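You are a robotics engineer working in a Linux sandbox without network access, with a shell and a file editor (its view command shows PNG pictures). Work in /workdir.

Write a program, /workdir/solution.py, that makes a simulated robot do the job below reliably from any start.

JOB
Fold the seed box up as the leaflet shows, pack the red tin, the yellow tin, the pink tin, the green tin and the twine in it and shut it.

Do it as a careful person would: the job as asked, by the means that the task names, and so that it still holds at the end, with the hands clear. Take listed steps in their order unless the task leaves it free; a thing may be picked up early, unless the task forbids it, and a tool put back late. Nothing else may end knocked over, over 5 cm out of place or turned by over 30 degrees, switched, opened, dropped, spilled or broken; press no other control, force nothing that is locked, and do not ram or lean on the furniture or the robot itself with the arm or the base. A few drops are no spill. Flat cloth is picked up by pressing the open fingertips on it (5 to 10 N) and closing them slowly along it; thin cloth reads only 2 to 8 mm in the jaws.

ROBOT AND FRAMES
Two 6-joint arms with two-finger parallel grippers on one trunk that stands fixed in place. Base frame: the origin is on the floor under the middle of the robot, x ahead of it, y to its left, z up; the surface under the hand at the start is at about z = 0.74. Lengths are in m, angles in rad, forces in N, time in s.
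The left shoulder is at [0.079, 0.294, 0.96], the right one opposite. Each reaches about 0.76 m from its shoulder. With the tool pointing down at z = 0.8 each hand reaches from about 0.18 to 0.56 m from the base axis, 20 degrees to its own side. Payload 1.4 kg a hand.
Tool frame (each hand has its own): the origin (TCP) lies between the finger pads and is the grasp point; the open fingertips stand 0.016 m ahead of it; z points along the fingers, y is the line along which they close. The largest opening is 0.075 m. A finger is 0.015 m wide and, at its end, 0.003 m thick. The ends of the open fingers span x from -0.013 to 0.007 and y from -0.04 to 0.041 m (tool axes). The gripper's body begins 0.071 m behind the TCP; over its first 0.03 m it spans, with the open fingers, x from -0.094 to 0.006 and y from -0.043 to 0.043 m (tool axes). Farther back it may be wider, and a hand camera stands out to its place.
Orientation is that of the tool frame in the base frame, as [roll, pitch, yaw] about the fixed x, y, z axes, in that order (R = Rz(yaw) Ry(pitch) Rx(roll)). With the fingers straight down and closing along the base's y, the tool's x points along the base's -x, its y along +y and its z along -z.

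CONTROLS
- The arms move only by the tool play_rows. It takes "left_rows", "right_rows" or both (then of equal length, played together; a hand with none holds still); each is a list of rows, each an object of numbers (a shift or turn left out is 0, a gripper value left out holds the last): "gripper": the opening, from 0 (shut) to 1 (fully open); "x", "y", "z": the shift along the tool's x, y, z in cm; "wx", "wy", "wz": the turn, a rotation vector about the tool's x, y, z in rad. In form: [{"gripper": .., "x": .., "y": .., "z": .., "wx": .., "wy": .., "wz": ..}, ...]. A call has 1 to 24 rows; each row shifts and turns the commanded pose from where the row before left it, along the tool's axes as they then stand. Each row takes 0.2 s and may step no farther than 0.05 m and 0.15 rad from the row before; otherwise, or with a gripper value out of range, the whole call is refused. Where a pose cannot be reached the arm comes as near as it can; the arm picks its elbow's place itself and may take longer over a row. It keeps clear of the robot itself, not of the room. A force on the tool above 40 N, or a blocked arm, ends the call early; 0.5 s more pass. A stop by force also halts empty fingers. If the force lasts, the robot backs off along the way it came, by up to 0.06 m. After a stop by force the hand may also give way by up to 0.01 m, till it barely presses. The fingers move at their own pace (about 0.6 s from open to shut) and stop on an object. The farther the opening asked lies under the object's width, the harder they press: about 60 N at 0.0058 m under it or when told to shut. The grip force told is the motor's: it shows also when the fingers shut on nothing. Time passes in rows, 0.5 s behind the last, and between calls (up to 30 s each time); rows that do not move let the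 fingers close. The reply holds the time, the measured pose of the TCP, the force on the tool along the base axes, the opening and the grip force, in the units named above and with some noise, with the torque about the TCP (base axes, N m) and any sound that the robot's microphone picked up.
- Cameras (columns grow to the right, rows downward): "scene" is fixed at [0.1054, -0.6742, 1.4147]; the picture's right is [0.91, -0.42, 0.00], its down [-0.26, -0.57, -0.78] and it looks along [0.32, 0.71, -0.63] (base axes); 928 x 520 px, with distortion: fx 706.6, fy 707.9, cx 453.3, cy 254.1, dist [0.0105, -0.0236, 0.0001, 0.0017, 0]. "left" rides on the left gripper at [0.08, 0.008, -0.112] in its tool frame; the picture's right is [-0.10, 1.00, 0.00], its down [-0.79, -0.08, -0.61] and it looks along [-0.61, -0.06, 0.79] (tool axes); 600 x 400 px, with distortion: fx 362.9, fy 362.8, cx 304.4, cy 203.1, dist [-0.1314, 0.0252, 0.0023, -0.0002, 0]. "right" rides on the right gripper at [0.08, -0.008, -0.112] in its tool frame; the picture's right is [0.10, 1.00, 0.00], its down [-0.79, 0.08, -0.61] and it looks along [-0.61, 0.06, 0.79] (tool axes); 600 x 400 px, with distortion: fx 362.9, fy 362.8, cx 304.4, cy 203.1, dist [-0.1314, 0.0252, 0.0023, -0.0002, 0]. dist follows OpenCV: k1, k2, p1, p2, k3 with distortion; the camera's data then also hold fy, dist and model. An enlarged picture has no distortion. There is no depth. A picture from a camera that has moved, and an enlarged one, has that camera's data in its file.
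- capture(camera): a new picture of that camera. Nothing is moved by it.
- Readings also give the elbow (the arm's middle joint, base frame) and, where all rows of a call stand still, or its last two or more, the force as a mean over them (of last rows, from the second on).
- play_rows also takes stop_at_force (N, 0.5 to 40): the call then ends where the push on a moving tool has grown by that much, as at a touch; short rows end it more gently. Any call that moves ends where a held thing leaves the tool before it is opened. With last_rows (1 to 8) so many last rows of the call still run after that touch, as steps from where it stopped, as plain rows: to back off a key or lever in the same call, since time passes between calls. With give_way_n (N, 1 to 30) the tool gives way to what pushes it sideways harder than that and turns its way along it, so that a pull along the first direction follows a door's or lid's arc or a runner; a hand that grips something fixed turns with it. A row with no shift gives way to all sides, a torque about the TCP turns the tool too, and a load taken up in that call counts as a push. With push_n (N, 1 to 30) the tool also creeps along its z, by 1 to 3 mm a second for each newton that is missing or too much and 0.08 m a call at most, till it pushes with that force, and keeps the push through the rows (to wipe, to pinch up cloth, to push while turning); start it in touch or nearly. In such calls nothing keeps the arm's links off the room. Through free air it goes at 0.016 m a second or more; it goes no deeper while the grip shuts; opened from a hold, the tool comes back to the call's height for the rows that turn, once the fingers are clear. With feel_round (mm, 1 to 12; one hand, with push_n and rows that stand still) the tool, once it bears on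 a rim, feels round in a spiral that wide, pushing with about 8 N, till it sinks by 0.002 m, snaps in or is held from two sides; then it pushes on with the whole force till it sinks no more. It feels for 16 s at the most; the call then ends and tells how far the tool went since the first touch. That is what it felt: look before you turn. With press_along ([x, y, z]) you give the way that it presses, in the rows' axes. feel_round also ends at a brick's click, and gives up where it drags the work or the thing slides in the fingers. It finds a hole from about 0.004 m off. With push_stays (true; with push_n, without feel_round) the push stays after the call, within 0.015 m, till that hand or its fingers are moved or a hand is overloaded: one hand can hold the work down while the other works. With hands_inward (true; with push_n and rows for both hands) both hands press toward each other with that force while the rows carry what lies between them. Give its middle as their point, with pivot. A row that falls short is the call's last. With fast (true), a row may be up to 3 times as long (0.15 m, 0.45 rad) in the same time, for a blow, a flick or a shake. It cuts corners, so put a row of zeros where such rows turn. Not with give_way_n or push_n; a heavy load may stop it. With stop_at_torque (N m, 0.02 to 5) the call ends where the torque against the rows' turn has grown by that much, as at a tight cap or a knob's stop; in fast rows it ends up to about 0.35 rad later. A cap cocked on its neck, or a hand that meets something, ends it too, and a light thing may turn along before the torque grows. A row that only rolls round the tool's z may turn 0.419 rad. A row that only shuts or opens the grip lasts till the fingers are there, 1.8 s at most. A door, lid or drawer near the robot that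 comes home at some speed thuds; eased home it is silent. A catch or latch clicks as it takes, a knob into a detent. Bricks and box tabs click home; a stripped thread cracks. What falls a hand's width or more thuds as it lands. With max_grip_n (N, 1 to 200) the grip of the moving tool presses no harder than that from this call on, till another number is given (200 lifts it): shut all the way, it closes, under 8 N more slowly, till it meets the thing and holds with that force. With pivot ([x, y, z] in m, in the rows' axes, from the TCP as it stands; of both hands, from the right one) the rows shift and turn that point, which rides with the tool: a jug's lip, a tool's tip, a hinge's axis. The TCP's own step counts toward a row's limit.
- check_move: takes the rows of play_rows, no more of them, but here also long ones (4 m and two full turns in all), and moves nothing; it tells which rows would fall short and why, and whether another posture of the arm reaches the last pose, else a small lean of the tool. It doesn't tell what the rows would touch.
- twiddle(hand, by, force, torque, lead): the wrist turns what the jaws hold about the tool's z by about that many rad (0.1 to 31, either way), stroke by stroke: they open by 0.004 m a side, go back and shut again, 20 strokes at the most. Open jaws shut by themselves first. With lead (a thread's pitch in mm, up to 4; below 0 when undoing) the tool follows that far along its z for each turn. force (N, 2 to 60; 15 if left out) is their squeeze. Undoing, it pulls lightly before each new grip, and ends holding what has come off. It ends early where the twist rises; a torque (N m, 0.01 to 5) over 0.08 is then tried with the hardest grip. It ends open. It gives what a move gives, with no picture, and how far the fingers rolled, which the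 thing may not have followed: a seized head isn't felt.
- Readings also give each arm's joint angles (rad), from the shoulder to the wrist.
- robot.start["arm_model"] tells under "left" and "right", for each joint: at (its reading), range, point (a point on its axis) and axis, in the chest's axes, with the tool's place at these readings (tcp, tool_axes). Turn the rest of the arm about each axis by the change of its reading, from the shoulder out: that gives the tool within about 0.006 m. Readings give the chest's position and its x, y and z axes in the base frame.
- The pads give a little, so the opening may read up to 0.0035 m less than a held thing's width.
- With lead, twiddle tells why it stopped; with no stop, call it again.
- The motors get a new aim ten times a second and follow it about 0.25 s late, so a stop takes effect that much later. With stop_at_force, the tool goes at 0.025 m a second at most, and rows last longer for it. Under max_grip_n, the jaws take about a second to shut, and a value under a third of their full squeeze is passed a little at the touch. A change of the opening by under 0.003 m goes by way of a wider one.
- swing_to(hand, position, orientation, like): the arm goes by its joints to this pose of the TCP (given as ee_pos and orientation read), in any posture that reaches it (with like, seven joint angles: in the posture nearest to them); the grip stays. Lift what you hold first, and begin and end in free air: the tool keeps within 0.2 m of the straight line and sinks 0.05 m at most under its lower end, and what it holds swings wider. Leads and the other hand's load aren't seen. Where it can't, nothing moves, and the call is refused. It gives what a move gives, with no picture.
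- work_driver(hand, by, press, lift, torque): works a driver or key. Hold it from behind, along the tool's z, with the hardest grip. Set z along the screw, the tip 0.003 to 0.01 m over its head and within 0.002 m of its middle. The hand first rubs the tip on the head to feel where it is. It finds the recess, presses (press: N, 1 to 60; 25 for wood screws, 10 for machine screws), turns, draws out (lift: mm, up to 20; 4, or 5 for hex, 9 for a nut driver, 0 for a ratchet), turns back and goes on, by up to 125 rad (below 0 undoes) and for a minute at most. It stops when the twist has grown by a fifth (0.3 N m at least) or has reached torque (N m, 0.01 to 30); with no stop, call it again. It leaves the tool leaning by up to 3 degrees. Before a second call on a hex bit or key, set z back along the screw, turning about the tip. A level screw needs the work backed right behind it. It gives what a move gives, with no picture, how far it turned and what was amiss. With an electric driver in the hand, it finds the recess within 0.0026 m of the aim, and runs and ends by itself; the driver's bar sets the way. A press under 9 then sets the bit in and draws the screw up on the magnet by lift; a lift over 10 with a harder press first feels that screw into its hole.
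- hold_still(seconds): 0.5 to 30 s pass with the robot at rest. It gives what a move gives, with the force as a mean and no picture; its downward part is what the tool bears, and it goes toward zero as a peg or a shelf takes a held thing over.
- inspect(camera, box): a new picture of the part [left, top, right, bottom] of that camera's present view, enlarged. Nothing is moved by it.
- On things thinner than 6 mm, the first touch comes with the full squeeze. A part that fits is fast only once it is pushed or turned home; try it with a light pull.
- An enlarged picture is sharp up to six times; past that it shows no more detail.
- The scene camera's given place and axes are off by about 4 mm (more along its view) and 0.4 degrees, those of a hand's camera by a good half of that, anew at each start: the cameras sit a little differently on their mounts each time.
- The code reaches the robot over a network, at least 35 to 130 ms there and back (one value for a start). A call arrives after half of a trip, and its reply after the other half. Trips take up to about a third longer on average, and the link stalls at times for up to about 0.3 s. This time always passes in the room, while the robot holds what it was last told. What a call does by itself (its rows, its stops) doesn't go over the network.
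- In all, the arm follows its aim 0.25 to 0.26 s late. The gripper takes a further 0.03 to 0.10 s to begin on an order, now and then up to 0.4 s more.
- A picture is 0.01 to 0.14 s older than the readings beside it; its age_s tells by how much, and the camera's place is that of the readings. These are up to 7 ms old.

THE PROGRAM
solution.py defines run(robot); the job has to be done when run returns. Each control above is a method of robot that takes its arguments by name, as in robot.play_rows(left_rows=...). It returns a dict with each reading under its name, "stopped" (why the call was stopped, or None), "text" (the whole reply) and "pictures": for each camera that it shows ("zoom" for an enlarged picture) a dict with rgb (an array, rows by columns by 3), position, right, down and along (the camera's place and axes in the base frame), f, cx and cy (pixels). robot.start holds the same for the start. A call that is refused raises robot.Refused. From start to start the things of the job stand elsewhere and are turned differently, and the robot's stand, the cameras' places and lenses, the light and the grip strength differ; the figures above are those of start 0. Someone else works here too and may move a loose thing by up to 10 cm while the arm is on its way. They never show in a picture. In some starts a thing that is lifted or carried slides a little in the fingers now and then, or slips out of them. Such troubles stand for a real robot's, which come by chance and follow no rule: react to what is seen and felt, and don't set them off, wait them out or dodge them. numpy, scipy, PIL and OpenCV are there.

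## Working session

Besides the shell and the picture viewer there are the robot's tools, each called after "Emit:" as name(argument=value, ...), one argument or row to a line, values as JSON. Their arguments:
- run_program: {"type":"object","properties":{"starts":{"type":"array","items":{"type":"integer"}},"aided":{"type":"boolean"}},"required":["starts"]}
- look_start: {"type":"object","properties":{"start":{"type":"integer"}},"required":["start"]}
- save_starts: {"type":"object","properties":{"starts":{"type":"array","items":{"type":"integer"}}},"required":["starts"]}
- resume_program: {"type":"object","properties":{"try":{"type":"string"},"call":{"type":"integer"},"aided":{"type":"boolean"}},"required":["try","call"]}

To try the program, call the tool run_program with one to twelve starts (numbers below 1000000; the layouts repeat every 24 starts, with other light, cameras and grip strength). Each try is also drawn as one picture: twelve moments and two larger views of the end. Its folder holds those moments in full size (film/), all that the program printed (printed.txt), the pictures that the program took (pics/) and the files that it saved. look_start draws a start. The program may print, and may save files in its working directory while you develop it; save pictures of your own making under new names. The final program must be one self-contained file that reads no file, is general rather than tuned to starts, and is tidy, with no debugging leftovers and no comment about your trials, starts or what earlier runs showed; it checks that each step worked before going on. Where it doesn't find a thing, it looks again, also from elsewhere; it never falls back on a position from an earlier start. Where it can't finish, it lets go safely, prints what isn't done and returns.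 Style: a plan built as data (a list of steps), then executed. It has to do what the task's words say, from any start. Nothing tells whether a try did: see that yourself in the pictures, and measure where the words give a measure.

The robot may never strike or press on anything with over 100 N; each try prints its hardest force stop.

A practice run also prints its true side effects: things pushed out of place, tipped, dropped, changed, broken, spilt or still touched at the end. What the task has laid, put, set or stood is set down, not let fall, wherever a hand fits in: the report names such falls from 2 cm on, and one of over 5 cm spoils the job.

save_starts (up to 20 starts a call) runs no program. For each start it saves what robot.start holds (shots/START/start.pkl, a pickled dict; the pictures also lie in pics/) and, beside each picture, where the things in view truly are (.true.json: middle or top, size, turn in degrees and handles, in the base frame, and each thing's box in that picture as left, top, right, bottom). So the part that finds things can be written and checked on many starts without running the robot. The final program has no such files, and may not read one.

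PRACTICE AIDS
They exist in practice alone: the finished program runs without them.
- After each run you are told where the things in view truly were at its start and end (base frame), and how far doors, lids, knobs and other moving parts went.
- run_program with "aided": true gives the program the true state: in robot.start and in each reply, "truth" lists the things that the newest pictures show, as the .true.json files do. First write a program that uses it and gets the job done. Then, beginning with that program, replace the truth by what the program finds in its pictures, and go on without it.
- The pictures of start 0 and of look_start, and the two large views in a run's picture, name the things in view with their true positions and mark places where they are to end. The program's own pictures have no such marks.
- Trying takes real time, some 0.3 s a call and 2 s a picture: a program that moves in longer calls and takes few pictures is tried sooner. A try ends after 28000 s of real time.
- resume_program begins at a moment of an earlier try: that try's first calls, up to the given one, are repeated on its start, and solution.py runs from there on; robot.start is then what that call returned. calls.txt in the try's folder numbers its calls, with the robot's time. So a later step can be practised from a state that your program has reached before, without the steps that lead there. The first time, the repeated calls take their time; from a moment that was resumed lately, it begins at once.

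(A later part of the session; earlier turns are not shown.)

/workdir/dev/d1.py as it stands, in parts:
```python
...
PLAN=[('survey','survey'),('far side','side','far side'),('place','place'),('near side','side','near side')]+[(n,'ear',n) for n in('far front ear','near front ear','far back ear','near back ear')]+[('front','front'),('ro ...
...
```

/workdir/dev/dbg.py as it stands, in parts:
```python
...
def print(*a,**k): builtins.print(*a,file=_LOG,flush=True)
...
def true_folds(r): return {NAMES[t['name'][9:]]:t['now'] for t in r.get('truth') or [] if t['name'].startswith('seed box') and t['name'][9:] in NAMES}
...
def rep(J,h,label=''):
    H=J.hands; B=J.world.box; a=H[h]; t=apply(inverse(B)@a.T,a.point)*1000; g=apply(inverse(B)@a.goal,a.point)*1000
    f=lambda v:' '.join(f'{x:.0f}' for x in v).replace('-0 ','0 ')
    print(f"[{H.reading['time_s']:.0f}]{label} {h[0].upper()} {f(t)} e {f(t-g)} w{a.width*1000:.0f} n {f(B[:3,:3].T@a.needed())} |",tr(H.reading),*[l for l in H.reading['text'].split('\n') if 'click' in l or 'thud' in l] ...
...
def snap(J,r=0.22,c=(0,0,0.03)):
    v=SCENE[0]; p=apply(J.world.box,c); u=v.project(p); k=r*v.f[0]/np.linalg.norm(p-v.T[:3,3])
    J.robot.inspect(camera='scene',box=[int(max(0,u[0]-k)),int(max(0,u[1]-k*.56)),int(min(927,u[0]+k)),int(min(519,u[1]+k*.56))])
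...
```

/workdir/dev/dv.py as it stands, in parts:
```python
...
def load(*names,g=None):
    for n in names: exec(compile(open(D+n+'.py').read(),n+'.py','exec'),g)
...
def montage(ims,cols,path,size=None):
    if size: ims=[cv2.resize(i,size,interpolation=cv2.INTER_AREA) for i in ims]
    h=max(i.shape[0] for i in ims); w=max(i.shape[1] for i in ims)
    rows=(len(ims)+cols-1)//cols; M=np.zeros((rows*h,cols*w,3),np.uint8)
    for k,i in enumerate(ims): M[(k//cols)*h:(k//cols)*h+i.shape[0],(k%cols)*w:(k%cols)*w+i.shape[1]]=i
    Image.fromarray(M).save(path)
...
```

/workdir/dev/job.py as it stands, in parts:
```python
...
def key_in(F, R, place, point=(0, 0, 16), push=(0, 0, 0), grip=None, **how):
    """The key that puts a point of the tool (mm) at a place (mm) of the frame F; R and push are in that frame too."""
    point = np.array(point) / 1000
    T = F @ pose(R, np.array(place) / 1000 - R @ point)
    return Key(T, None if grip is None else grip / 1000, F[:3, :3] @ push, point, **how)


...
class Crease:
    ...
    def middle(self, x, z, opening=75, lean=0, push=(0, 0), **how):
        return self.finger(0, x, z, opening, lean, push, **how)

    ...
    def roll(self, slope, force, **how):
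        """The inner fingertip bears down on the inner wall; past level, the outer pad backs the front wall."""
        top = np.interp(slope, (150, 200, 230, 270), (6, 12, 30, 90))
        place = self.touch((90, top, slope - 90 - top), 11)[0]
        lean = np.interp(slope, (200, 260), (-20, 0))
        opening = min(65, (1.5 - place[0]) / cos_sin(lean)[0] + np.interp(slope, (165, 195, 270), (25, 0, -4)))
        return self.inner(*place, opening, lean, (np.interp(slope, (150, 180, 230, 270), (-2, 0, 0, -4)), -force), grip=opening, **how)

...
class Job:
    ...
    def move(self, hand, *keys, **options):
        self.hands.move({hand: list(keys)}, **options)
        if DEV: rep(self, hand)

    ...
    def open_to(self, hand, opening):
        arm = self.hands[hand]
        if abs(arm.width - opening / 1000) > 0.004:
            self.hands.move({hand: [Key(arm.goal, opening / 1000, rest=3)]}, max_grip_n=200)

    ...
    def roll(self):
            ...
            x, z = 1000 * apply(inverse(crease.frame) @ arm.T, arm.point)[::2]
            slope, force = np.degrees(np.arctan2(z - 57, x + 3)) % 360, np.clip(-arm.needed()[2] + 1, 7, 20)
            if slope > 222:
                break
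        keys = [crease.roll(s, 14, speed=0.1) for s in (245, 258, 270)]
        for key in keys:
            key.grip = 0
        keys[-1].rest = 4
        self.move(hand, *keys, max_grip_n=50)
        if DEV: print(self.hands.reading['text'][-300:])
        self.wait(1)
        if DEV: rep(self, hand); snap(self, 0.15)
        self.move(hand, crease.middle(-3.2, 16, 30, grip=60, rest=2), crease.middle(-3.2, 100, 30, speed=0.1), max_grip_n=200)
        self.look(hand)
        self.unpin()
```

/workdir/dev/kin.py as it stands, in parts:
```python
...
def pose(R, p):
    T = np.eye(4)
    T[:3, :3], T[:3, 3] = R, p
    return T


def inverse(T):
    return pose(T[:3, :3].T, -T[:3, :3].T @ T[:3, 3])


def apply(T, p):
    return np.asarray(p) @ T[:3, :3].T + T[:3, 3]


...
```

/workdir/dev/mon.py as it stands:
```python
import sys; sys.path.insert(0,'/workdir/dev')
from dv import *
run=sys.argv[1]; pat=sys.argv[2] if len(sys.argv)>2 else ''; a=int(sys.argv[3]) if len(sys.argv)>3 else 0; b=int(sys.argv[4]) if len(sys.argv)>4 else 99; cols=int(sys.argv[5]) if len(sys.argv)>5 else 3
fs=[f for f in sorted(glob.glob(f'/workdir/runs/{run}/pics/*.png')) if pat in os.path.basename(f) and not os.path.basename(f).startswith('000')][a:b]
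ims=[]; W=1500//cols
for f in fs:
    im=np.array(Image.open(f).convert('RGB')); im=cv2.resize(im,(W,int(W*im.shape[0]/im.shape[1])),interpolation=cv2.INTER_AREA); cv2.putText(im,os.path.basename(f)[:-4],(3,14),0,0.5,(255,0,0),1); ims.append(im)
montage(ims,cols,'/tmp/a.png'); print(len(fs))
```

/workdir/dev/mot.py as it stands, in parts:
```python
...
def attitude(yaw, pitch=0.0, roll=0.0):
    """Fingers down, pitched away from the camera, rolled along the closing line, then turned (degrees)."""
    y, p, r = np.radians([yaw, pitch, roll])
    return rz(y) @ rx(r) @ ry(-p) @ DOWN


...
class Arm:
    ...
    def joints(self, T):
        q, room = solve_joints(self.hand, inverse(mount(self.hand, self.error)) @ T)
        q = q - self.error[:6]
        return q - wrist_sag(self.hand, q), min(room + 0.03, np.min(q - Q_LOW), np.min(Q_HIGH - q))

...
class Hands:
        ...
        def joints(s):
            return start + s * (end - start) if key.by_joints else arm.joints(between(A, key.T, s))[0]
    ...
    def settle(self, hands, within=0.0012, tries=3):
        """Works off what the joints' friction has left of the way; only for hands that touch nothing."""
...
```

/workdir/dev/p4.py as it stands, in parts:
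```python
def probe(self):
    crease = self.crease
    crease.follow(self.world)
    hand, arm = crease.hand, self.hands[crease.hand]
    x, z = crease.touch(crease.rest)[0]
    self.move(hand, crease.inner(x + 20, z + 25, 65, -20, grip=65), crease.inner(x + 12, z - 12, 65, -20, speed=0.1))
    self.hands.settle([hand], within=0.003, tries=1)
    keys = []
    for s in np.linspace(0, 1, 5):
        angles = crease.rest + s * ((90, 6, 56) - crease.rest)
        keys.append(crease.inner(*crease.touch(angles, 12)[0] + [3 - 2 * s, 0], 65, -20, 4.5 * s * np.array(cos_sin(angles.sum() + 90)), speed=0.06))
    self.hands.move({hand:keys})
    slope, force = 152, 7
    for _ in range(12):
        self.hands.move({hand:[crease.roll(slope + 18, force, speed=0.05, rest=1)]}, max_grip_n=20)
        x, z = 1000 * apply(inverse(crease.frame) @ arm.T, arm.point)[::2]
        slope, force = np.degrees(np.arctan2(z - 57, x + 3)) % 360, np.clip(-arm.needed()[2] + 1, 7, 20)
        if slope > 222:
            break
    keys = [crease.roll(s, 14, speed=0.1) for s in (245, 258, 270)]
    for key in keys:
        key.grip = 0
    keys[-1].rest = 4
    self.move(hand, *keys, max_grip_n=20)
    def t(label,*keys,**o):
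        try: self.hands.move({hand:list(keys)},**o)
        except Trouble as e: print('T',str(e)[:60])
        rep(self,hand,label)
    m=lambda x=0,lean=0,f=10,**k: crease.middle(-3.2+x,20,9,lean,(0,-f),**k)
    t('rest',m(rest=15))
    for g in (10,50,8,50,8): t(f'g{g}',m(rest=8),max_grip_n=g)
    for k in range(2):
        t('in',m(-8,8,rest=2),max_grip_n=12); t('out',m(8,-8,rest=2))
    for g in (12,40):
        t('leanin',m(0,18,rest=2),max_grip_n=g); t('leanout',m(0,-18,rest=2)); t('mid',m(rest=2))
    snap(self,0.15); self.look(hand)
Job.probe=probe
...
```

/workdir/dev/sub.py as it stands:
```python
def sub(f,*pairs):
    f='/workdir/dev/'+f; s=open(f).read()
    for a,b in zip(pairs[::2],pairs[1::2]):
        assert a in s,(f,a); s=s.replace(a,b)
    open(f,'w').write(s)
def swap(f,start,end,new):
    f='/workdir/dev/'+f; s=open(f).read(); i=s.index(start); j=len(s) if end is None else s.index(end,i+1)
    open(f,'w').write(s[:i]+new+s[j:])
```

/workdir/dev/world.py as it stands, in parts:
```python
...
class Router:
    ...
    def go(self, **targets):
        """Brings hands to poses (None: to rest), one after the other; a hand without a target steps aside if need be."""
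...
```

```bash
cd /workdir; A=1 N=40 dev/lg 032 5
```

```text
## 5
resume /workdir/runs/030_start5/ck_9_431.5.pkl 431.1
== 9 probe
[432] L 1 133 82 e 1 3 0 w65 n 0 -1 -1 | box 364 84 1 inner=34 NBE=78 FBE=78 front=50 NS=75 FS=75 NFE=77
[447] L -1 59 22 e -1 -9 9 w28 n 1 -3 -19 | inner=117 top=30 front=90 FFE=90 NFE=90 NS=85
[451]rest L 1 71 17 e 0 -2 -3 w13 n 0 1 -8 | inner=124 top=49 NS=87
[454]g10 L 1 73 16 e 1 0 -4 w10 n 0 0 -8 | inner=121 top=56
[456]g50 L 1 74 16 e 1 0 -4 w8 n 0 0 -8 | inner=122 front=91 top=57
[458]g8 L 0 74 16 e 0 0 -4 w9 n 0 0 -8 | inner=120 top=59
[461]g50 L 0 74 16 e 0 0 -4 w8 n 0 0 -8 | 
[463]g8 L 0 73 16 e 0 0 -4 w9 n 0 0 -8 | 
[465]in L 0 73 15 e 0 7 -5 w11 n 0 -1 -7 | 
[467]out L 0 74 14 e 0 -8 -6 w12 n 0 2 -5 | inner=118 top=58
[469]in L -1 73 12 e -1 7 -8 w12 n 0 -1 -6 | inner=120 top=59
[471]out L 0 74 11 e 0 -7 -9 w12 n 0 3 -4 | inner=118 top=57
[472]leanin L -2 75 11 e -2 2 -9 w17 n 0 -1 -5 | inner=120 top=60
[474]leanout L -2 75 7 e -2 1 -13 w18 n 0 2 -2 | box 364 88 1 inner=119 top=51
[476]mid L -2 77 7 e -2 4 -13 w10 n 0 0 -2 | inner=122 top=56
[478]leanin L -1 75 23 e -1 1 3 w12 n 0 0 -11 | box 364 87 1 tilt 7 inner=120 top=60 back=7
[480]leanout L -2 82 6 e -2 8 -14 w12 n 0 0 -2 | box 365 93 3 tilt 3 top=56 back=-1
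[482]mid L -3 81 6 e -3 7 -14 w9 n 0 -1 -2 | box 364 92 2 top=59 back=0
look 
-- call 282 t 483 cpu 0
```

```bash
cd /workdir/dev; python3 - <<'EOF'
import sys; sys.path.insert(0,'/workdir/dev')
from sub import *
swap('p4.py',"    t('rest',m(rest=15))","    snap(self,0.15)",'''    t('rest',m(rest=8),max_grip_n=8)
    crease.frame=crease.frame@pose(np.eye(3),[0,0.055,0])
    t('slide',crease.middle(-3.2,20,9,0,(0,-4),speed=.05))
    for p in (-10,-18,-22,-25,-28,-31):
        crease.pitch=p; k=crease.middle(-3.2,14,9,0,(0,-3),rest=1); print(arm.joints(k.T)[1].round(2)*10, apply(inverse(self.world.box)@arm.T,[-.094,0,-.071])*1000); t(f'p{p}',k)
    for f in (10,18,26):
        k=crease.middle(-3.2,14,9,0,(0,-f),rest=3); k.point=np.array([-.094,0,-.071]); t(f'f{f}',k)
    snap(self,0.15)
    t('open',crease.middle(-3.2,14,9,0,(0,-2),grip=40,rest=3),max_grip_n=200)
    t('up',crease.middle(-3.2,80,9))
''')
EOF
./mk d1 p4
```

```text
(no output)
```

Emit:
resume_program(
  try="030_start5",
  call=251,
  aided=true,
)

```text
start 5: the program ran to its end; ended at 487 s after 46 calls; force stops 0; side effects: swap box front is still touched; swap box inner is still touched; picture: runs/033_start5/film.png
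truly, at the start (base frame, m): seed box middle [0.358, 0.067, 0.741], turned 172.0 degrees; red tin middle [0.574, -0.141, 0.755], turned 143.0 degrees; seed box inside top [0.357, 0.065, 0.743], turned 172.0 degrees; yellow tin middle [0.582, -0.076, 0.755], turned 160.0 degrees; pink tin middle [0.59, -0.01, 0.755], turned 177.0 degrees; green tin middle [0.598, 0.055, 0.755], turned -166.0 degrees; twine middle [0.606, 0.121, 0.756], turned 83.0 degrees; seed box front wall middle [0.371, 0.168, 0.741], turned to -0.0 degrees (shut 90.0, open 0.0); seed box wall top middle [0.375, 0.197, 0.741], turned to -0.0 degrees (shut 90.0, open 0.0); seed box inner wall middle [0.379, 0.225, 0.741], turned to -0.0 degrees (shut 90.0, open 0.0); seed box right front ear middle [0.25, 0.185, 0.741], turned to -0.0 degrees (shut 90.0, open 0.0); red sock middle [0.314, -0.519, 0.767]; seed box left front ear middle [0.492, 0.153, 0.741], turned to -0.0 degrees (shut 90.0, open 0.0); seed box right side middle [0.237, 0.083, 0.741], turned to 0.0 degrees (shut 90.0, open 0.0); dark wooden tray middle [0.378, -0.515, 0.76], turned -90.0 degrees; seed box left side middle [0.479, 0.051, 0.741], turned to 0.0 degrees (shut 90.0, open 0.0)
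truly, at the end (base frame, m): seed box middle [0.31, 0.093, 0.806], turned -177.0 degrees; red tin middle [0.574, -0.141, 0.755], turned 143.0 degrees; seed box inside top [0.311, 0.092, 0.807], turned -177.0 degrees; yellow tin middle [0.582, -0.076, 0.755], turned 160.0 degrees; pink tin middle [0.59, -0.01, 0.755], turned 177.0 degrees; green tin middle [0.598, 0.055, 0.755], turned -166.0 degrees; twine middle [0.606, 0.121, 0.756], turned 83.0 degrees; seed box inner wall middle [0.319, 0.15, 0.849], turned to 121.7 degrees (shut 90.0, open 0.0); seed box front wall middle [0.314, 0.17, 0.834], turned to 87.7 degrees (shut 90.0, open 0.0); seed box wall top middle [0.322, 0.17, 0.862], turned to 7.3 degrees (shut 90.0, open 0.0); seed box left back ear middle [0.388, 0.016, 0.81], turned to 76.8 degrees (shut 90.0, open 0.0); seed box right front ear middle [0.248, 0.163, 0.853], turned to 89.3 degrees (shut 90.0, open 0.0); seed box back wall middle [0.314, -0.009, 0.8], turned to -1.5 degrees (shut 90.0, open 0.0); seed box left side middle [0.412, 0.097, 0.805], turned to 86.2 degrees (shut 90.0, open 0.0); seed box right back ear middle [0.253, 0.01, 0.847], turned to 77.1 degrees (shut 90.0, open 0.0); seed box right side middle [0.222, 0.088, 0.856], turned to 86.2 degrees (shut 90.0, open 0.0)
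truly, parts that move: seed box front wall turns from 90 (shut) to 0 (open) degrees: -0 at the start, -0 to 91.9 on the way, 87.7 at the end; seed box wall top turns from 90 (shut) to 0 (open) degrees: -0 at the start, -0 to 12.4 on the way, 7.3 at the end; seed box inner wall turns from 90 (shut) to 0 (open) degrees: -0 at the start, -0 to 133.1 on the way, 121.7 at the end; seed box right front ear turns from 90 (shut) to 0 (open) degrees: -0 at the start, -0 to 114.6 on the way, 89.3 at the end; seed box left front ear turns from 90 (shut) to 0 (open) degrees: -0 at the start, -0 to 117 on the way, 89.3 at the end; seed box right side turns from 90 (shut) to 0 (open) degrees: 0 at the start, 0 to 87.8 on the way, 86.2 at the end; seed box left side turns from 90 (shut) to 0 (open) degrees: 0 at the start, 0 to 87.8 on the way, 86.2 at the end; seed box back wall turns from 90 (shut) to 0 (open) degrees: 0.2 at the start, -1.5 to 4.9 on the way, -1.5 at the end
```

```bash
cd /workdir; A=1 N=40 dev/lg 033 5; python3 dev/mon.py 033_start5 zoom 0 2 2
```

```text
## 5
resume /workdir/runs/030_start5/ck_9_431.5.pkl 431.1
== 9 probe
[432] L 1 132 82 e 1 2 0 w65 n 0 -1 -0 | box 364 84 1 inner=34 NBE=78 FBE=78 front=50 NS=75 FS=75 FFE=78
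TROUBLE stopped in row 2 (left hand): the held thing left the tool; the commanded pose is now the  | box 363 79 2 top=12 inner=111 front=89 NFE=90 FFE=90 NS=83
look inner=59 top=3 front=52 FFE=80 NFE=80 NS=80
[453] L 2 110 76 e 2 5 -4 w65 n 0 -1 1 | 
[469] L -7 73 0 e -7 4 -12 w34 n 1 -4 -7 | box 359 96 2 front=90 inner=132 top=9 NFE=90 FFE=90 NS=88
[471]rest L -7 78 2 e -7 5 -18 w34 n 1 0 1 | 
[473]slide L -59 79 10 e -4 5 -10 w34 n 0 0 4 | box 308 95 3 tilt 1 FS=88
8.2 [37.3 76.7 94.9]
[474]p-10 L -51 77 6 e 4 4 -8 w34 n 0 -1 2 | box 311 92 2 tilt 2
6.6000000000000005 [50.6 76.  78.4]
[476]p-18 L -49 77 10 e 6 4 -4 w33 n -1 -1 -2 | box 314 92 2 tilt 5 back=1
5.8 [60.9 76.1 68. ]
[476]p-22 L -48 77 16 e 7 4 2 w34 n -2 -1 -5 | box 315 92 2 tilt 8 back=2
5.1 [65.9 76.2 66.2]
[478]p-25 L -47 77 20 e 8 3 6 w34 n -3 -1 -7 | box 316 92 2 tilt 11
4.5 [68.9 75.6 65.3]
[478]p-28 L -46 76 24 e 9 3 10 w34 n -4 -1 -9 | box 317 92 2 tilt 14 back=4
3.9000000000000004 [72.3 75.4 63.2]
[480]p-31 L -44 76 29 e 11 3 15 w34 n -5 -1 -11 | box 318 92 2 tilt 17
[481]f10 L 75 75 61 e 9 2 18 w34 n -1 -1 -18 | 
[482]f18 L 74 76 58 e 8 3 15 w34 n -1 -2 -25 | box 318 91 2 tilt 17
[484]f26 L 72 77 53 e 6 3 10 w34 n -1 -2 -30 | 
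[485]open L -45 75 30 e 10 1 16 w40 n -5 -1 -10 | box 318 91 2 tilt 18 inner=129 top=8
[486]up L -53 73 74 e 2 -1 -6 w41 n 0 0 2 | box 310 92 3 tilt 15 inner=122 front=88 back=-2 FS=86
look box 310 93 3 tilt 15
-- call 297 t 487 cpu 1
2
```

```bash
cd /workdir/dev; python3 - <<'EOF'
import sys; sys.path.insert(0,'/workdir/dev')
from sub import *
sub('job.py',"np.interp(slope, (165, 195, 270), (25, 0, -4))","np.interp(slope, (165, 235, 250), (25, 12, 0))")
sub('p4.py',"    crease.frame=crease.frame@pose(np.eye(3),[0,0.055,0])\n    t('slide',crease.middle(-3.2,20,9,0,(0,-4),speed=.05))\n","",
"    hand, arm = crease.hand","    crease.frame=crease.frame@pose(np.eye(3),[0,0.055,0])\n    hand, arm = crease.hand",
"        self.hands.move({hand:[crease.roll(slope + 18, force, speed=0.05, rest=1)]}, max_grip_n=20)","        self.move(hand,crease.roll(slope + 18, force, speed=0.05, rest=1), max_grip_n=50)",
"if slope > 222","if slope > 215","    self.move(hand, *keys, max_grip_n=20)","    self.move(hand, *keys, max_grip_n=50)","keys[-1].rest = 4","keys[-1].rest = 7",
"k=crease.middle(-3.2,14,9,0,(0,-3),rest=1); print(arm.joints(k.T)[1].round(2)*10, apply(inverse(self.world.box)@arm.T,[-.094,0,-.071])*1000); t(f'p{p}',k)","k=crease.middle(-3.2,14,9,0,(0,-3),rest=1); t(f'p{p}',k); print( apply(inverse(self.world.box)@arm.T,[-.094,0,-.071])*1000)",
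"(-10,-18,-22,-25,-28,-31)","(-15,-22,-27,-31)")
sub('dbg.py',"TRIES=3","TRIES=1")
EOF
./mk d1 p4
```

```text
(no output)
```

Emit:
resume_program(
  try="030_start5",
  call=251,
  aided=true,
)

```text
start 5: the program ran to its end; ended at 461 s after 25 calls; force stops 0; side effects: swap box is still touched; picture: runs/034_start5/film.png
truly, at the start (base frame, m): seed box middle [0.358, 0.067, 0.741], turned 172.0 degrees; red tin middle [0.574, -0.141, 0.755], turned 143.0 degrees; seed box inside top [0.357, 0.065, 0.743], turned 172.0 degrees; yellow tin middle [0.582, -0.076, 0.755], turned 160.0 degrees; pink tin middle [0.59, -0.01, 0.755], turned 177.0 degrees; green tin middle [0.598, 0.055, 0.755], turned -166.0 degrees; twine middle [0.606, 0.121, 0.756], turned 83.0 degrees; seed box front wall middle [0.371, 0.168, 0.741], turned to -0.0 degrees (shut 90.0, open 0.0); seed box wall top middle [0.375, 0.197, 0.741], turned to -0.0 degrees (shut 90.0, open 0.0); seed box inner wall middle [0.379, 0.225, 0.741], turned to -0.0 degrees (shut 90.0, open 0.0); seed box right front ear middle [0.25, 0.185, 0.741], turned to -0.0 degrees (shut 90.0, open 0.0); red sock middle [0.314, -0.519, 0.767]; seed box left front ear middle [0.492, 0.153, 0.741], turned to -0.0 degrees (shut 90.0, open 0.0); seed box right side middle [0.237, 0.083, 0.741], turned to 0.0 degrees (shut 90.0, open 0.0); dark wooden tray middle [0.378, -0.515, 0.76], turned -90.0 degrees; seed box left side middle [0.479, 0.051, 0.741], turned to 0.0 degrees (shut 90.0, open 0.0)
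truly, at the end (base frame, m): seed box middle [0.372, 0.087, 0.741], turned 177.0 degrees; red tin middle [0.574, -0.141, 0.755], turned 143.0 degrees; seed box inside top [0.371, 0.085, 0.743], turned 177.0 degrees; yellow tin middle [0.582, -0.076, 0.755], turned 160.0 degrees; pink tin middle [0.59, -0.01, 0.755], turned 177.0 degrees; green tin middle [0.598, 0.055, 0.755], turned -166.0 degrees; twine middle [0.606, 0.121, 0.756], turned 83.0 degrees; seed box back wall middle [0.367, -0.016, 0.742], turned to 0.2 degrees (shut 90.0, open 0.0); seed box right front ear middle [0.303, 0.168, 0.771], turned to 80.1 degrees (shut 90.0, open 0.0); seed box right back ear middle [0.295, 0.011, 0.771], turned to 78.0 degrees (shut 90.0, open 0.0); seed box inner wall middle [0.375, 0.172, 0.798], turned to 69.9 degrees (shut 90.0, open 0.0); seed box left back ear middle [0.441, 0.004, 0.771], turned to 77.7 degrees (shut 90.0, open 0.0); seed box wall top middle [0.377, 0.195, 0.785], turned to 35.5 degrees (shut 90.0, open 0.0); seed box front wall middle [0.376, 0.179, 0.762], turned to 51.6 degrees (shut 90.0, open 0.0); seed box right side middle [0.271, 0.091, 0.767], turned to 80.7 degrees (shut 90.0, open 0.0); seed box left side middle [0.472, 0.082, 0.767], turned to 79.8 degrees (shut 90.0, open 0.0)
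truly, parts that move: seed box front wall turns from 90 (shut) to 0 (open) degrees: -0 at the start, -0 to 91.9 on the way, 51.6 at the end; seed box wall top turns from 90 (shut) to 0 (open) degrees: -0 at the start, -0 to 65.6 on the way, 35.5 at the end; seed box inner wall turns from 90 (shut) to 0 (open) degrees: -0 at the start, -0 to 121.6 on the way, 69.9 at the end; seed box right front ear turns from 90 (shut) to 0 (open) degrees: -0 at the start, -0 to 97.3 on the way, 80.1 at the end; seed box left front ear turns from 90 (shut) to 0 (open) degrees: -0 at the start, -0 to 78.1 on the way, 78.1 at the end; seed box right side turns from 90 (shut) to 0 (open) degrees: 0 at the start, 0 to 88.2 on the way, 80.7 at the end; seed box left side turns from 90 (shut) to 0 (open) degrees: 0 at the start, 0 to 88.2 on the way, 79.8 at the end; seed box back wall turns from 90 (shut) to 0 (open) degrees: 0.2 at the start, 0.1 to 1 on the way, 0.2 at the end
```

```bash
cd /workdir; A=1 N=40 dev/lg 034 5; python3 dev/mon.py 034_start5 zoom 0 2 2
```

```text
## 5
resume /workdir/runs/030_start5/ck_9_431.5.pkl 431.1
== 9 probe
[433] L -54 132 82 e 1 1 0 w65 n 0 -1 -1 | box 364 84 1 NBE=78 inner=34 FBE=78 NFE=77 NS=75 front=50 FS=75
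[436] L -55 42 67 e 0 4 1 w65 n 0 -3 -9 | NFE=96 top=7 inner=66 front=92
[437] L -56 41 63 e -1 5 4 w65 n 0 -4 -15 | inner=71 NS=76 FS=76
[438] L -56 42 58 e -1 5 4 w65 n 0 -4 -21 | inner=79
[439] L -56 41 54 e -1 4 6 w63 n 0 -4 -26 | top=8 inner=82 NS=78 FS=78
[440] L -56 41 52 e -1 3 9 w60 n 0 -5 -28 | top=9 inner=84
[442] L -56 41 50 e -1 2 8 w59 n 0 -4 -27 | inner=88 NS=80 FS=80
[443] L -56 42 46 e -1 2 7 w56 n 0 -3 -26 | NFE=95 inner=96 NS=81 FS=81
[444] L -56 42 29 e -1 0 -6 w53 n 0 2 -15 | NFE=90 inner=113 front=90 top=15 NS=83 FS=83
[447] L -54 63 20 e 1 -6 7 w18 n 0 -4 -19 | inner=118 top=44 NS=86 FS=86
[449]rest L -53 74 18 e 2 0 -2 w9 n 0 0 -8 | inner=122 top=58 NS=88 FS=88
[450]p-15 L -50 74 18 e 5 1 4 w9 n -1 -1 -6 | top=59
[56.2 73.6 81.6]
[451]p-22 L -52 74 18 e 3 1 4 w9 n -1 0 -5 | inner=120
[62.  73.6 67.2]
[452]p-27 L -48 76 19 e 7 3 5 w9 n -2 -1 -6 | box 366 85 0
[68.7 73.3 61.3]
[453]p-31 L -41 80 25 e 14 6 11 w9 n -5 -2 -9 | box 370 88 -2 tilt 3 top=60
[77.1 73.  61.9]
[455]f10 L 77 73 60 e 11 0 18 w9 n -1 -1 -17 | inner=119
[456]f18 L 77 73 59 e 11 0 16 w9 n -1 -1 -25 | box 370 87 -2 tilt 3
[458]f26 L 75 74 54 e 9 0 11 w9 n -1 -1 -31 | box 371 87 -2 tilt 3 inner=117 top=63
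[459]open L -44 82 28 e 11 9 14 w39 n -5 -3 -9 | box 372 87 -3 top=66 inner=92
[460]up L -54 75 79 e 1 1 -1 w40 n 0 0 -0 | NFE=80 inner=70 top=36 front=52 NS=81 FS=80
look 
-- call 276 t 461 cpu 0
2
```

View /tmp/a.png

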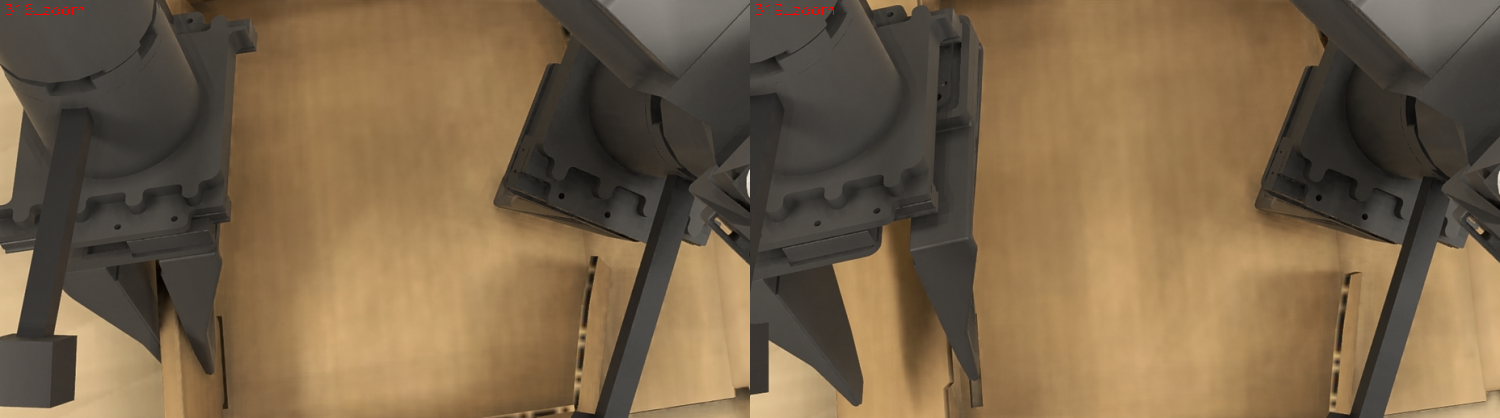

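```bash
cd /workdir; ls runs/034_start5/pics runs/034_start5/film; python3 - <<'EOF'
import pickle,glob
d=pickle.load(open(sorted(glob.glob('/workdir/runs/032_start5/v*.pkl'))[-1],'rb'))
for t in d['truth']: print(t)
EOF
```

```text
runs/034_start5/film:
00_430s.png
01_430s.png
02_430s.png
03_453s.png
04_453s.png
05_453s.png
06_453s.png
07_453s.png
08_453s.png
09_461s.png
10_461s.png
11_461s.png

runs/034_start5/pics:
316_zoom.json
316_zoom.png
319_zoom.json
319_zoom.png
320_left.json
320_left.png
{'name': 'seed box', 'centre': [0.364, 0.092, 0.742], 'size': [0.193, 0.153, 0.003], 'yaw': -178.0, 'tilt': 0, 'foot_top_z': [0.74, 0.743]}
{'name': 'red tin', 'centre': [0.574, -0.141, 0.755], 'size': [0.043, 0.043, 0.02], 'yaw': 143.0, 'tilt': 0, 'foot_top_z': [0.745, 0.765]}
{'name': 'seed box inside', 'top': [0.364, 0.091, 0.743], 'size': [0.166, 0.116], 'yaw': -178.0}
{'name': 'yellow tin', 'centre': [0.582, -0.076, 0.755], 'size': [0.043, 0.043, 0.02], 'yaw': 160.0, 'tilt': 0, 'foot_top_z': [0.745, 0.765]}
{'name': 'pink tin', 'centre': [0.59, -0.01, 0.755], 'size': [0.043, 0.043, 0.02], 'yaw': 177.0, 'tilt': 0, 'foot_top_z': [0.745, 0.765]}
{'name': 'green tin', 'centre': [0.598, 0.055, 0.755], 'size': [0.043, 0.043, 0.02], 'yaw': -166.0, 'tilt': 0, 'foot_top_z': [0.745, 0.765]}
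{'name': 'twine', 'centre': [0.606, 0.121, 0.756], 'size': [0.04, 0.04, 0.022], 'yaw': 83.0, 'tilt': 0, 'foot_top_z': [0.745, 0.767]}
{'name': 'seed box front wall', 'centre': [0.361, 0.169, 0.767], 'moves': 'turns', 'axis': [1.0, 0.04, 0.0], 'pivot': [0.361, 0.169, 0.742], 'now': 90.5, 'shut_open': [90.0, 0.0]}
{'name': 'seed box inner wall', 'centre': [0.361, 0.163, 0.771], 'handles': [[0.361, 0.163, 0.754]], 'moves': 'turns', 'axis': [1.0, 0.04, 0.0], 'pivot': [0.361, 0.163, 0.796], 'now': 120.1, 'shut_open': [90.0, 0.0]}
{'name': 'seed box wall top', 'centre': [0.361, 0.165, 0.795], 'moves': 'turns', 'axis': [1.0, 0.04, 0.0], 'pivot': [0.361, 0.168, 0.793], 'now': 59.4, 'shut_open': [90.0, 0.0]}
{'name': 'seed box back wall', 'centre': [0.369, -0.01, 0.741], 'moves': 'turns', 'axis': [-1.0, -0.04, 0.0], 'pivot': [0.368, 0.016, 0.741], 'now': 0.2, 'shut_open': [90.0, 0.0]}
{'name': 'seed box right front ear', 'centre': [0.293, 0.163, 0.768], 'handles': [[0.316, 0.164, 0.765]], 'moves': 'turns', 'axis': [0.04, 0.0, -1.0], 'pivot': [0.264, 0.161, 0.768], 'now': 90.0, 'shut_open': [90.0, 0.0]}
{'name': 'seed box right back ear', 'centre': [0.298, 0.01, 0.768], 'handles': [[0.32, 0.007, 0.764]], 'moves': 'turns', 'axis': [-0.04, 0.0, 1.0], 'pivot': [0.27, 0.015, 0.768], 'now': 78.0, 'shut_open': [90.0, 0.0]}
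{'name': 'seed box left front ear', 'centre': [0.429, 0.168, 0.768], 'handles': [[0.406, 0.167, 0.759]], 'moves': 'turns', 'axis': [0.04, 0.0, 1.0], 'pivot': [0.459, 0.17, 0.768], 'now': 90.0, 'shut_open': [90.0, 0.0]}
{'name': 'seed box left back ear', 'centre': [0.437, 0.016, 0.768], 'handles': [[0.416, 0.011, 0.759]], 'moves': 'turns', 'axis': [-0.04, 0.0, -1.0], 'pivot': [0.465, 0.023, 0.768], 'now': 77.7, 'shut_open': [90.0, 0.0]}
{'name': 'seed box right side', 'centre': [0.267, 0.088, 0.767], 'moves': 'turns', 'axis': [-0.04, 1.0, 0.0], 'pivot': [0.268, 0.088, 0.742], 'now': 87.9, 'shut_open': [90.0, 0.0]}
```

```bash
cd /workdir; cat dev/cam.py dev/dv.py; python3 - <<'EOF'
import sys; sys.path.insert(0,'/workdir/dev')
from dv import *
a=np.array(Image.open('/workdir/runs/034_start5/pics/316_zoom.png').convert('RGB')); print(a.shape)
b=np.array(Image.open('/workdir/runs/034_start5/pics/319_zoom.png').convert('RGB'))
H,W=a.shape[:2]
f=lambda a:cv2.resize(a[int(H*.62):,int(W*.08):int(W*.4)],None,fx=2.2,fy=2.2,interpolation=cv2.INTER_CUBIC)
montage([f(a),f(b)],2,'/tmp/a.png')
EOF
```

```text
import cv2


class View:
    """A picture with the place and lens of the camera that took it."""

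    def __init__(self, picture, T=None):
        self.rgb = picture['rgb']
        R = np.array([picture['right'], picture['down'], picture['along']], float).T
        self.T = pose(Rot.from_matrix(R).as_matrix(), picture['position']) if T is None else T
        self.f = np.array([picture['f'], picture.get('fy', picture['f'])])
        self.c = np.array([picture['cx'], picture['cy']])
        self.dist = np.array(picture.get('dist', np.zeros(5)), float)
        self.size = np.array(self.rgb.shape[1::-1])

    def lens(self, q):
        z = np.maximum(q[..., 2], 1e-3)
        x, y = q[..., 0] / z, q[..., 1] / z
        k1, k2, p1, p2, k3 = self.dist
        r2 = np.minimum(x * x + y * y, 2.0)
        k = 1 + r2 * (k1 + r2 * (k2 + r2 * k3))
        xd = x * k + 2 * p1 * x * y + p2 * (r2 + 2 * x * x)
        yd = y * k + 2 * p2 * x * y + p1 * (r2 + 2 * y * y)
        return np.stack([xd, yd], -1) * self.f + self.c

    def project(self, points):
        return self.lens(apply(inverse(self.T), points))

    def rays(self, pixels):
        K = np.array([[self.f[0], 0, self.c[0]], [0, self.f[1], self.c[1]], [0, 0, 1]])
        stop = (cv2.TERM_CRITERIA_COUNT, 20, 0)
        xy = cv2.undistortPointsIter(np.asarray(pixels, float).reshape(-1, 1, 2), K, self.dist, None, None, stop)[:, 0]
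        return np.c_[xy, np.ones(len(xy))] @ self.T[:3, :3].T

    def on_level(self, pixels, z):
        d = self.rays(pixels)
        return self.T[:3, 3] + d * ((z - self.T[2, 3]) / d[:, 2:])
import sys,os,json,pickle,glob
D='/workdir/dev/'
def load(*names,g=None):
    for n in names: exec(compile(open(D+n+'.py').read(),n+'.py','exec'),g)
load('kin','cam',g=globals())
from PIL import Image
np.set_printoptions(precision=4,suppress=True,linewidth=170)
def pic(path):
    d=json.load(open(path[:-4]+'.json')); d['rgb']=np.array(Image.open(path).convert('RGB')); return d
def start(i): return pickle.load(open(f'/workdir/shots/{i}/start.pkl','rb'))
def truth(i):
    T={}
    for c in ['scene','left','right']:
        for t in json.load(open(f'/workdir/shots/{i}/pics/000_{c}.true.json'))['things']: T[t['name']]=t
    return T
def ortho(v,T,x0,x1,y0,y1,res,z=0.0):
    xs=np.arange(x1,x0,-res); ys=np.arange(y1,y0,-res)
    P=np.stack(np.broadcast_arrays(xs[:,None],ys[None,:],z),-1)
    uv=v.project(apply(T,P)).astype(np.float32)
    return cv2.remap(v.rgb,uv[...,0],uv[...,1],cv2.INTER_CUBIC)
def montage(ims,cols,path,size=None):
    if size: ims=[cv2.resize(i,size,interpolation=cv2.INTER_AREA) for i in ims]
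    h=max(i.shape[0] for i in ims); w=max(i.shape[1] for i in ims)
    rows=(len(ims)+cols-1)//cols; M=np.zeros((rows*h,cols*w,3),np.uint8)
    for k,i in enumerate(ims): M[(k//cols)*h:(k//cols)*h+i.shape[0],(k%cols)*w:(k%cols)*w+i.shape[1]]=i
    Image.fromarray(M).save(path)
def scatter(series,w=320,h=240,title=''):
    im=np.full((h,w,3),255,np.uint8); X=np.concatenate([s[0] for s in series]); Y=np.concatenate([s[1] for s in series])
    x0,x1,y0,y1=X.min(),X.max()+1e-9,Y.min(),Y.max()+1e-9
    f=lambda x,y:(int(10+(x-x0)/(x1-x0)*(w-20)),int(h-10-(y-y0)/(y1-y0)*(h-30)))
    cv2.line(im,f(x0,0),f(x1,0),(180,180,180)); cv2.line(im,f(0,y0),f(0,y1),(180,180,180))
    for s,c in zip(series,[(255,0,0),(0,0,255),(0,150,0),(200,120,0),(0,0,0),(150,0,150)]*5):
        for x,y in zip(*s): cv2.circle(im,f(x,y),2,c,-1)
    cv2.putText(im,f'{title} x {x0:.3g}..{x1:.3g} y {y0:.3g}..{y1:.3g}',(3,12),0,0.4,(0,0,0)); cv2.rectangle(im,(0,0),(w-1,h-1),(0,0,0))
    return im
(518, 928, 3)
```

View /tmp/a.png

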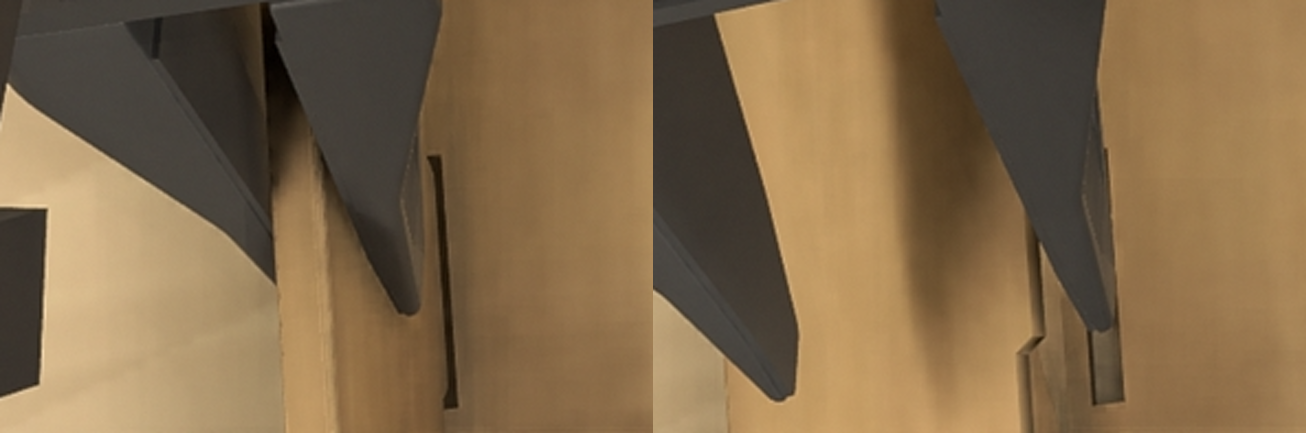

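```bash
cd /workdir/dev; python3 - <<'EOF'
import sys; sys.path.insert(0,'/workdir/dev')
from sub import *
swap('p4.py',"    def t(label",None,'''def probe2(self):
    crease=self.crease; hand, arm = crease.hand, self.hands[crease.hand]
    def t(label,*keys,**o):
        try: self.hands.move({hand:list(keys)},**o)
        except Trouble as e: print('T',str(e)[:60])
        f=true_folds(self.hands.reading); rep(self,hand,label); print('     ',*[f'{f.get(n,0):.1f}' for n in('front','top','inner','near side','far side','near front ear')])
    def m(f,x=0,lean=0,**k):
        k=crease.middle(-3.2+x,17,9,lean,(0,-f),**k); k.point=np.array([-.094,0,-.071]); return k
    t('loose',crease.middle(-3.2,17,9,0,(0,-3),rest=4),max_grip_n=7)
    crease.pitch=-27; t('pitch',m(0,speed=.08),m(10,rest=1))
    t('f26',m(26,rest=5)); t('wait',m(26,rest=20))
    for k in range(3):
        t('o',m(26,grip=18,rest=3),max_grip_n=200); t('c',m(26,grip=0,rest=6),max_grip_n=12)
    for k in range(2):
        t('in',m(26,-10,6,rest=2)); t('out',m(26,10,-6,rest=2))
    t('mid',m(26,rest=2))
Job.probe=probe; Job.probe2=probe2
PLAN[-1:]=[('probe','probe'),('probe2','probe2')]
''')
sub('p4.py',"        self.move(hand,crease.roll(slope + 18, force, speed=0.05, rest=1), max_grip_n=50)","        self.hands.move({hand:[crease.roll(slope + 18, force, speed=0.05, rest=1)]}, max_grip_n=50)","keys[-1].rest = 7","keys[-1].rest = 10")
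EOF
./mk d1 p4
```

```text
(no output)
```

Emit:
resume_program(
  try="030_start5",
  call=251,
  aided=true,
)

```text
start 5: the program ran to its end; ended at 445 s after 10 calls; force stops 1, the hardest at 40 N; side effects: swap box is still touched; swap box front is still touched; swap box inner is still touched; picture: runs/035_start5/film.png
truly, at the start (base frame, m): seed box middle [0.358, 0.067, 0.741], turned 172.0 degrees; red tin middle [0.574, -0.141, 0.755], turned 143.0 degrees; seed box inside top [0.357, 0.065, 0.743], turned 172.0 degrees; yellow tin middle [0.582, -0.076, 0.755], turned 160.0 degrees; pink tin middle [0.59, -0.01, 0.755], turned 177.0 degrees; green tin middle [0.598, 0.055, 0.755], turned -166.0 degrees; twine middle [0.606, 0.121, 0.756], turned 83.0 degrees; seed box front wall middle [0.371, 0.168, 0.741], turned to -0.0 degrees (shut 90.0, open 0.0); seed box wall top middle [0.375, 0.197, 0.741], turned to -0.0 degrees (shut 90.0, open 0.0); seed box inner wall middle [0.379, 0.225, 0.741], turned to -0.0 degrees (shut 90.0, open 0.0); seed box right front ear middle [0.25, 0.185, 0.741], turned to -0.0 degrees (shut 90.0, open 0.0); red sock middle [0.314, -0.519, 0.767]; seed box left front ear middle [0.492, 0.153, 0.741], turned to -0.0 degrees (shut 90.0, open 0.0); seed box right side middle [0.237, 0.083, 0.741], turned to 0.0 degrees (shut 90.0, open 0.0); dark wooden tray middle [0.378, -0.515, 0.76], turned -90.0 degrees; seed box left side middle [0.479, 0.051, 0.741], turned to 0.0 degrees (shut 90.0, open 0.0)
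truly, at the end (base frame, m): seed box middle [0.364, 0.085, 0.741], turned -180.0 degrees; red tin middle [0.574, -0.141, 0.755], turned 143.0 degrees; seed box inside top [0.364, 0.083, 0.743], turned -180.0 degrees; yellow tin middle [0.582, -0.076, 0.755], turned 160.0 degrees; pink tin middle [0.59, -0.01, 0.755], turned 177.0 degrees; green tin middle [0.598, 0.055, 0.755], turned -166.0 degrees; twine middle [0.606, 0.121, 0.756], turned 83.0 degrees; seed box right front ear middle [0.293, 0.158, 0.771], turned to 89.3 degrees (shut 90.0, open 0.0); seed box back wall middle [0.365, -0.017, 0.742], turned to -0.0 degrees (shut 90.0, open 0.0); seed box inner wall middle [0.364, 0.139, 0.788], turned to 108.3 degrees (shut 90.0, open 0.0); seed box front wall middle [0.364, 0.162, 0.767], turned to 88.5 degrees (shut 90.0, open 0.0); seed box wall top middle [0.364, 0.162, 0.796], turned to 8.8 degrees (shut 90.0, open 0.0); seed box right side middle [0.264, 0.084, 0.767], turned to 82.6 degrees (shut 90.0, open 0.0); seed box right back ear middle [0.292, 0.005, 0.77], turned to 77.9 degrees (shut 90.0, open 0.0); seed box left back ear middle [0.437, 0.006, 0.77], turned to 77.7 degrees (shut 90.0, open 0.0); seed box left side middle [0.464, 0.085, 0.767], turned to 82.5 degrees (shut 90.0, open 0.0)
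truly, parts that move: seed box front wall turns from 90 (shut) to 0 (open) degrees: -0 at the start, -0 to 92 on the way, 88.5 at the end; seed box wall top turns from 90 (shut) to 0 (open) degrees: -0 at the start, -0 to 10.3 on the way, 8.8 at the end; seed box inner wall turns from 90 (shut) to 0 (open) degrees: -0 at the start, -0 to 108.3 on the way, 108.3 at the end; seed box right front ear turns from 90 (shut) to 0 (open) degrees: -0 at the start, -0 to 98.2 on the way, 89.3 at the end; seed box left front ear turns from 90 (shut) to 0 (open) degrees: -0 at the start, -0 to 78.1 on the way, 78.1 at the end; seed box right side turns from 90 (shut) to 0 (open) degrees: 0 at the start, 0 to 82.6 on the way, 82.6 at the end; seed box left side turns from 90 (shut) to 0 (open) degrees: 0 at the start, 0 to 82.5 on the way, 82.5 at the end; seed box back wall turns from 90 (shut) to 0 (open) degrees: 0.2 at the start, 0 to 0.2 on the way, -0 at the end
```

```bash
cd /workdir; A=1 N=60 dev/lg 035 5
```

```text
## 5
resume /workdir/runs/030_start5/ck_9_431.5.pkl 431.1
== 9 probe
[433] L -54 132 82 e 1 1 0 w65 n 0 -1 -1 | box 364 84 1 NBE=78 inner=34 FBE=78 NFE=77 NS=75 front=50 FS=75
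TROUBLE stopped in row 2 (right hand): the force on the tool passed its limit at 40 N (the reading | box 364 85 0 NFE=89 inner=108 front=88 top=9 NS=83 FS=82
```

```bash
cd /workdir/dev; cat > p5.py <<'EOF'
def probe(self):
    hand='right'; arm=self.hands[hand]
    def k(pitch,h,f=0,pt=(-56,0,-37),**how): return key_in(self.world.box,attitude(90,pitch),(0,-85,47.5+h),pt,(0,0,-f),**how)
    def t(label,*keys,**o):
        try: self.hands.move({hand:list(keys)},**o)
        except Trouble as e: print('T',str(e)[:60])
        rep(self,hand,label)
    self.open_to(hand,75)
    self.router.go(right=k(-15,70).T,left=None)
    self.look(hand)
    for p in (-15,-25):
        print(arm.joints(k(p,0).T)[1].round(2)*10)
        self.hands.move({hand:[k(p,25,speed=.1)]}); self.hands.settle([hand])
        for h in (12,6,0): t(f'h{h}',k(p,h,speed=.03))
        for f in (5,10,18): t(f'f{f}',k(p,0,f,rest=2))
        snap(self,0.12,(0,-.08,.04))
        t('up',k(p,0,0,rest=1),k(p,40))
Job.probe=probe
PLAN[8:]=[('probe','probe')]
EOF
./mk d1 p5
```

```text
(no output)
```

Emit:
resume_program(
  try="024_start5",
  call=209,
  aided=true,
)

```text
start 5: the program ran to its end; ended at 403 s after 29 calls; force stops 0; side effects: none; picture: runs/036_start5/film.png
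truly, at the start (base frame, m): seed box middle [0.358, 0.067, 0.741], turned 172.0 degrees; red tin middle [0.574, -0.141, 0.755], turned 143.0 degrees; seed box inside top [0.357, 0.065, 0.743], turned 172.0 degrees; yellow tin middle [0.582, -0.076, 0.755], turned 160.0 degrees; pink tin middle [0.59, -0.01, 0.755], turned 177.0 degrees; green tin middle [0.598, 0.055, 0.755], turned -166.0 degrees; twine middle [0.606, 0.121, 0.756], turned 83.0 degrees; seed box front wall middle [0.371, 0.168, 0.741], turned to -0.0 degrees (shut 90.0, open 0.0); seed box wall top middle [0.375, 0.197, 0.741], turned to -0.0 degrees (shut 90.0, open 0.0); seed box inner wall middle [0.379, 0.225, 0.741], turned to -0.0 degrees (shut 90.0, open 0.0); seed box right front ear middle [0.25, 0.185, 0.741], turned to -0.0 degrees (shut 90.0, open 0.0); red sock middle [0.314, -0.519, 0.767]; seed box left front ear middle [0.492, 0.153, 0.741], turned to -0.0 degrees (shut 90.0, open 0.0); seed box right side middle [0.237, 0.083, 0.741], turned to 0.0 degrees (shut 90.0, open 0.0); dark wooden tray middle [0.378, -0.515, 0.76], turned -90.0 degrees; seed box left side middle [0.479, 0.051, 0.741], turned to 0.0 degrees (shut 90.0, open 0.0)
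truly, at the end (base frame, m): seed box middle [0.366, 0.091, 0.741], turned -179.0 degrees; red tin middle [0.574, -0.141, 0.755], turned 143.0 degrees; seed box inside top [0.366, 0.089, 0.743], turned -179.0 degrees; yellow tin middle [0.582, -0.076, 0.755], turned 160.0 degrees; pink tin middle [0.59, -0.01, 0.755], turned 177.0 degrees; green tin middle [0.598, 0.055, 0.755], turned -166.0 degrees; twine middle [0.606, 0.121, 0.756], turned 83.0 degrees; seed box lid middle [0.368, -0.109, 0.741], turned to -0.0 degrees (shut 90.0, open 0.0); seed box back wall middle [0.367, -0.012, 0.741], turned to -0.0 degrees (shut 90.0, open 0.0); seed box left back ear middle [0.443, 0.005, 0.771], turned to 61.9 degrees (shut 90.0, open 0.0); seed box right back ear middle [0.291, 0.003, 0.771], turned to 62.1 degrees (shut 90.0, open 0.0); seed box left lid wing middle [0.479, -0.111, 0.742], turned to 0.1 degrees (shut 90.0, open 0.0); seed box right lid wing middle [0.256, -0.113, 0.742], turned to 0.1 degrees (shut 90.0, open 0.0); seed box lid flap middle [0.369, -0.201, 0.742], turned to 0.3 degrees (shut 90.0, open 0.0); seed box left side middle [0.467, 0.092, 0.767], turned to 79.5 degrees (shut 90.0, open 0.0); seed box right side middle [0.265, 0.089, 0.767], turned to 80.8 degrees (shut 90.0, open 0.0)
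truly, parts that move: seed box front wall turns from 90 (shut) to 0 (open) degrees: -0 at the start, -0 to -0 on the way, -0 at the end; seed box wall top turns from 90 (shut) to 0 (open) degrees: -0 at the start, -0 to -0 on the way, -0 at the end; seed box inner wall turns from 90 (shut) to 0 (open) degrees: -0 at the start, -0 to -0 on the way, -0 at the end; seed box right front ear turns from 90 (shut) to 0 (open) degrees: -0 at the start, -0 to -0 on the way, -0 at the end; seed box left front ear turns from 90 (shut) to 0 (open) degrees: -0 at the start, -0 to -0 on the way, -0 at the end; seed box right side turns from 90 (shut) to 0 (open) degrees: 0 at the start, 0 to 88.2 on the way, 80.8 at the end; seed box left side turns from 90 (shut) to 0 (open) degrees: 0 at the start, 0 to 89.8 on the way, 79.5 at the end; seed box right back ear turns from 90 (shut) to 0 (open) degrees: 78.1 at the start, 50.8 to 78.1 on the way, 62.1 at the end
```

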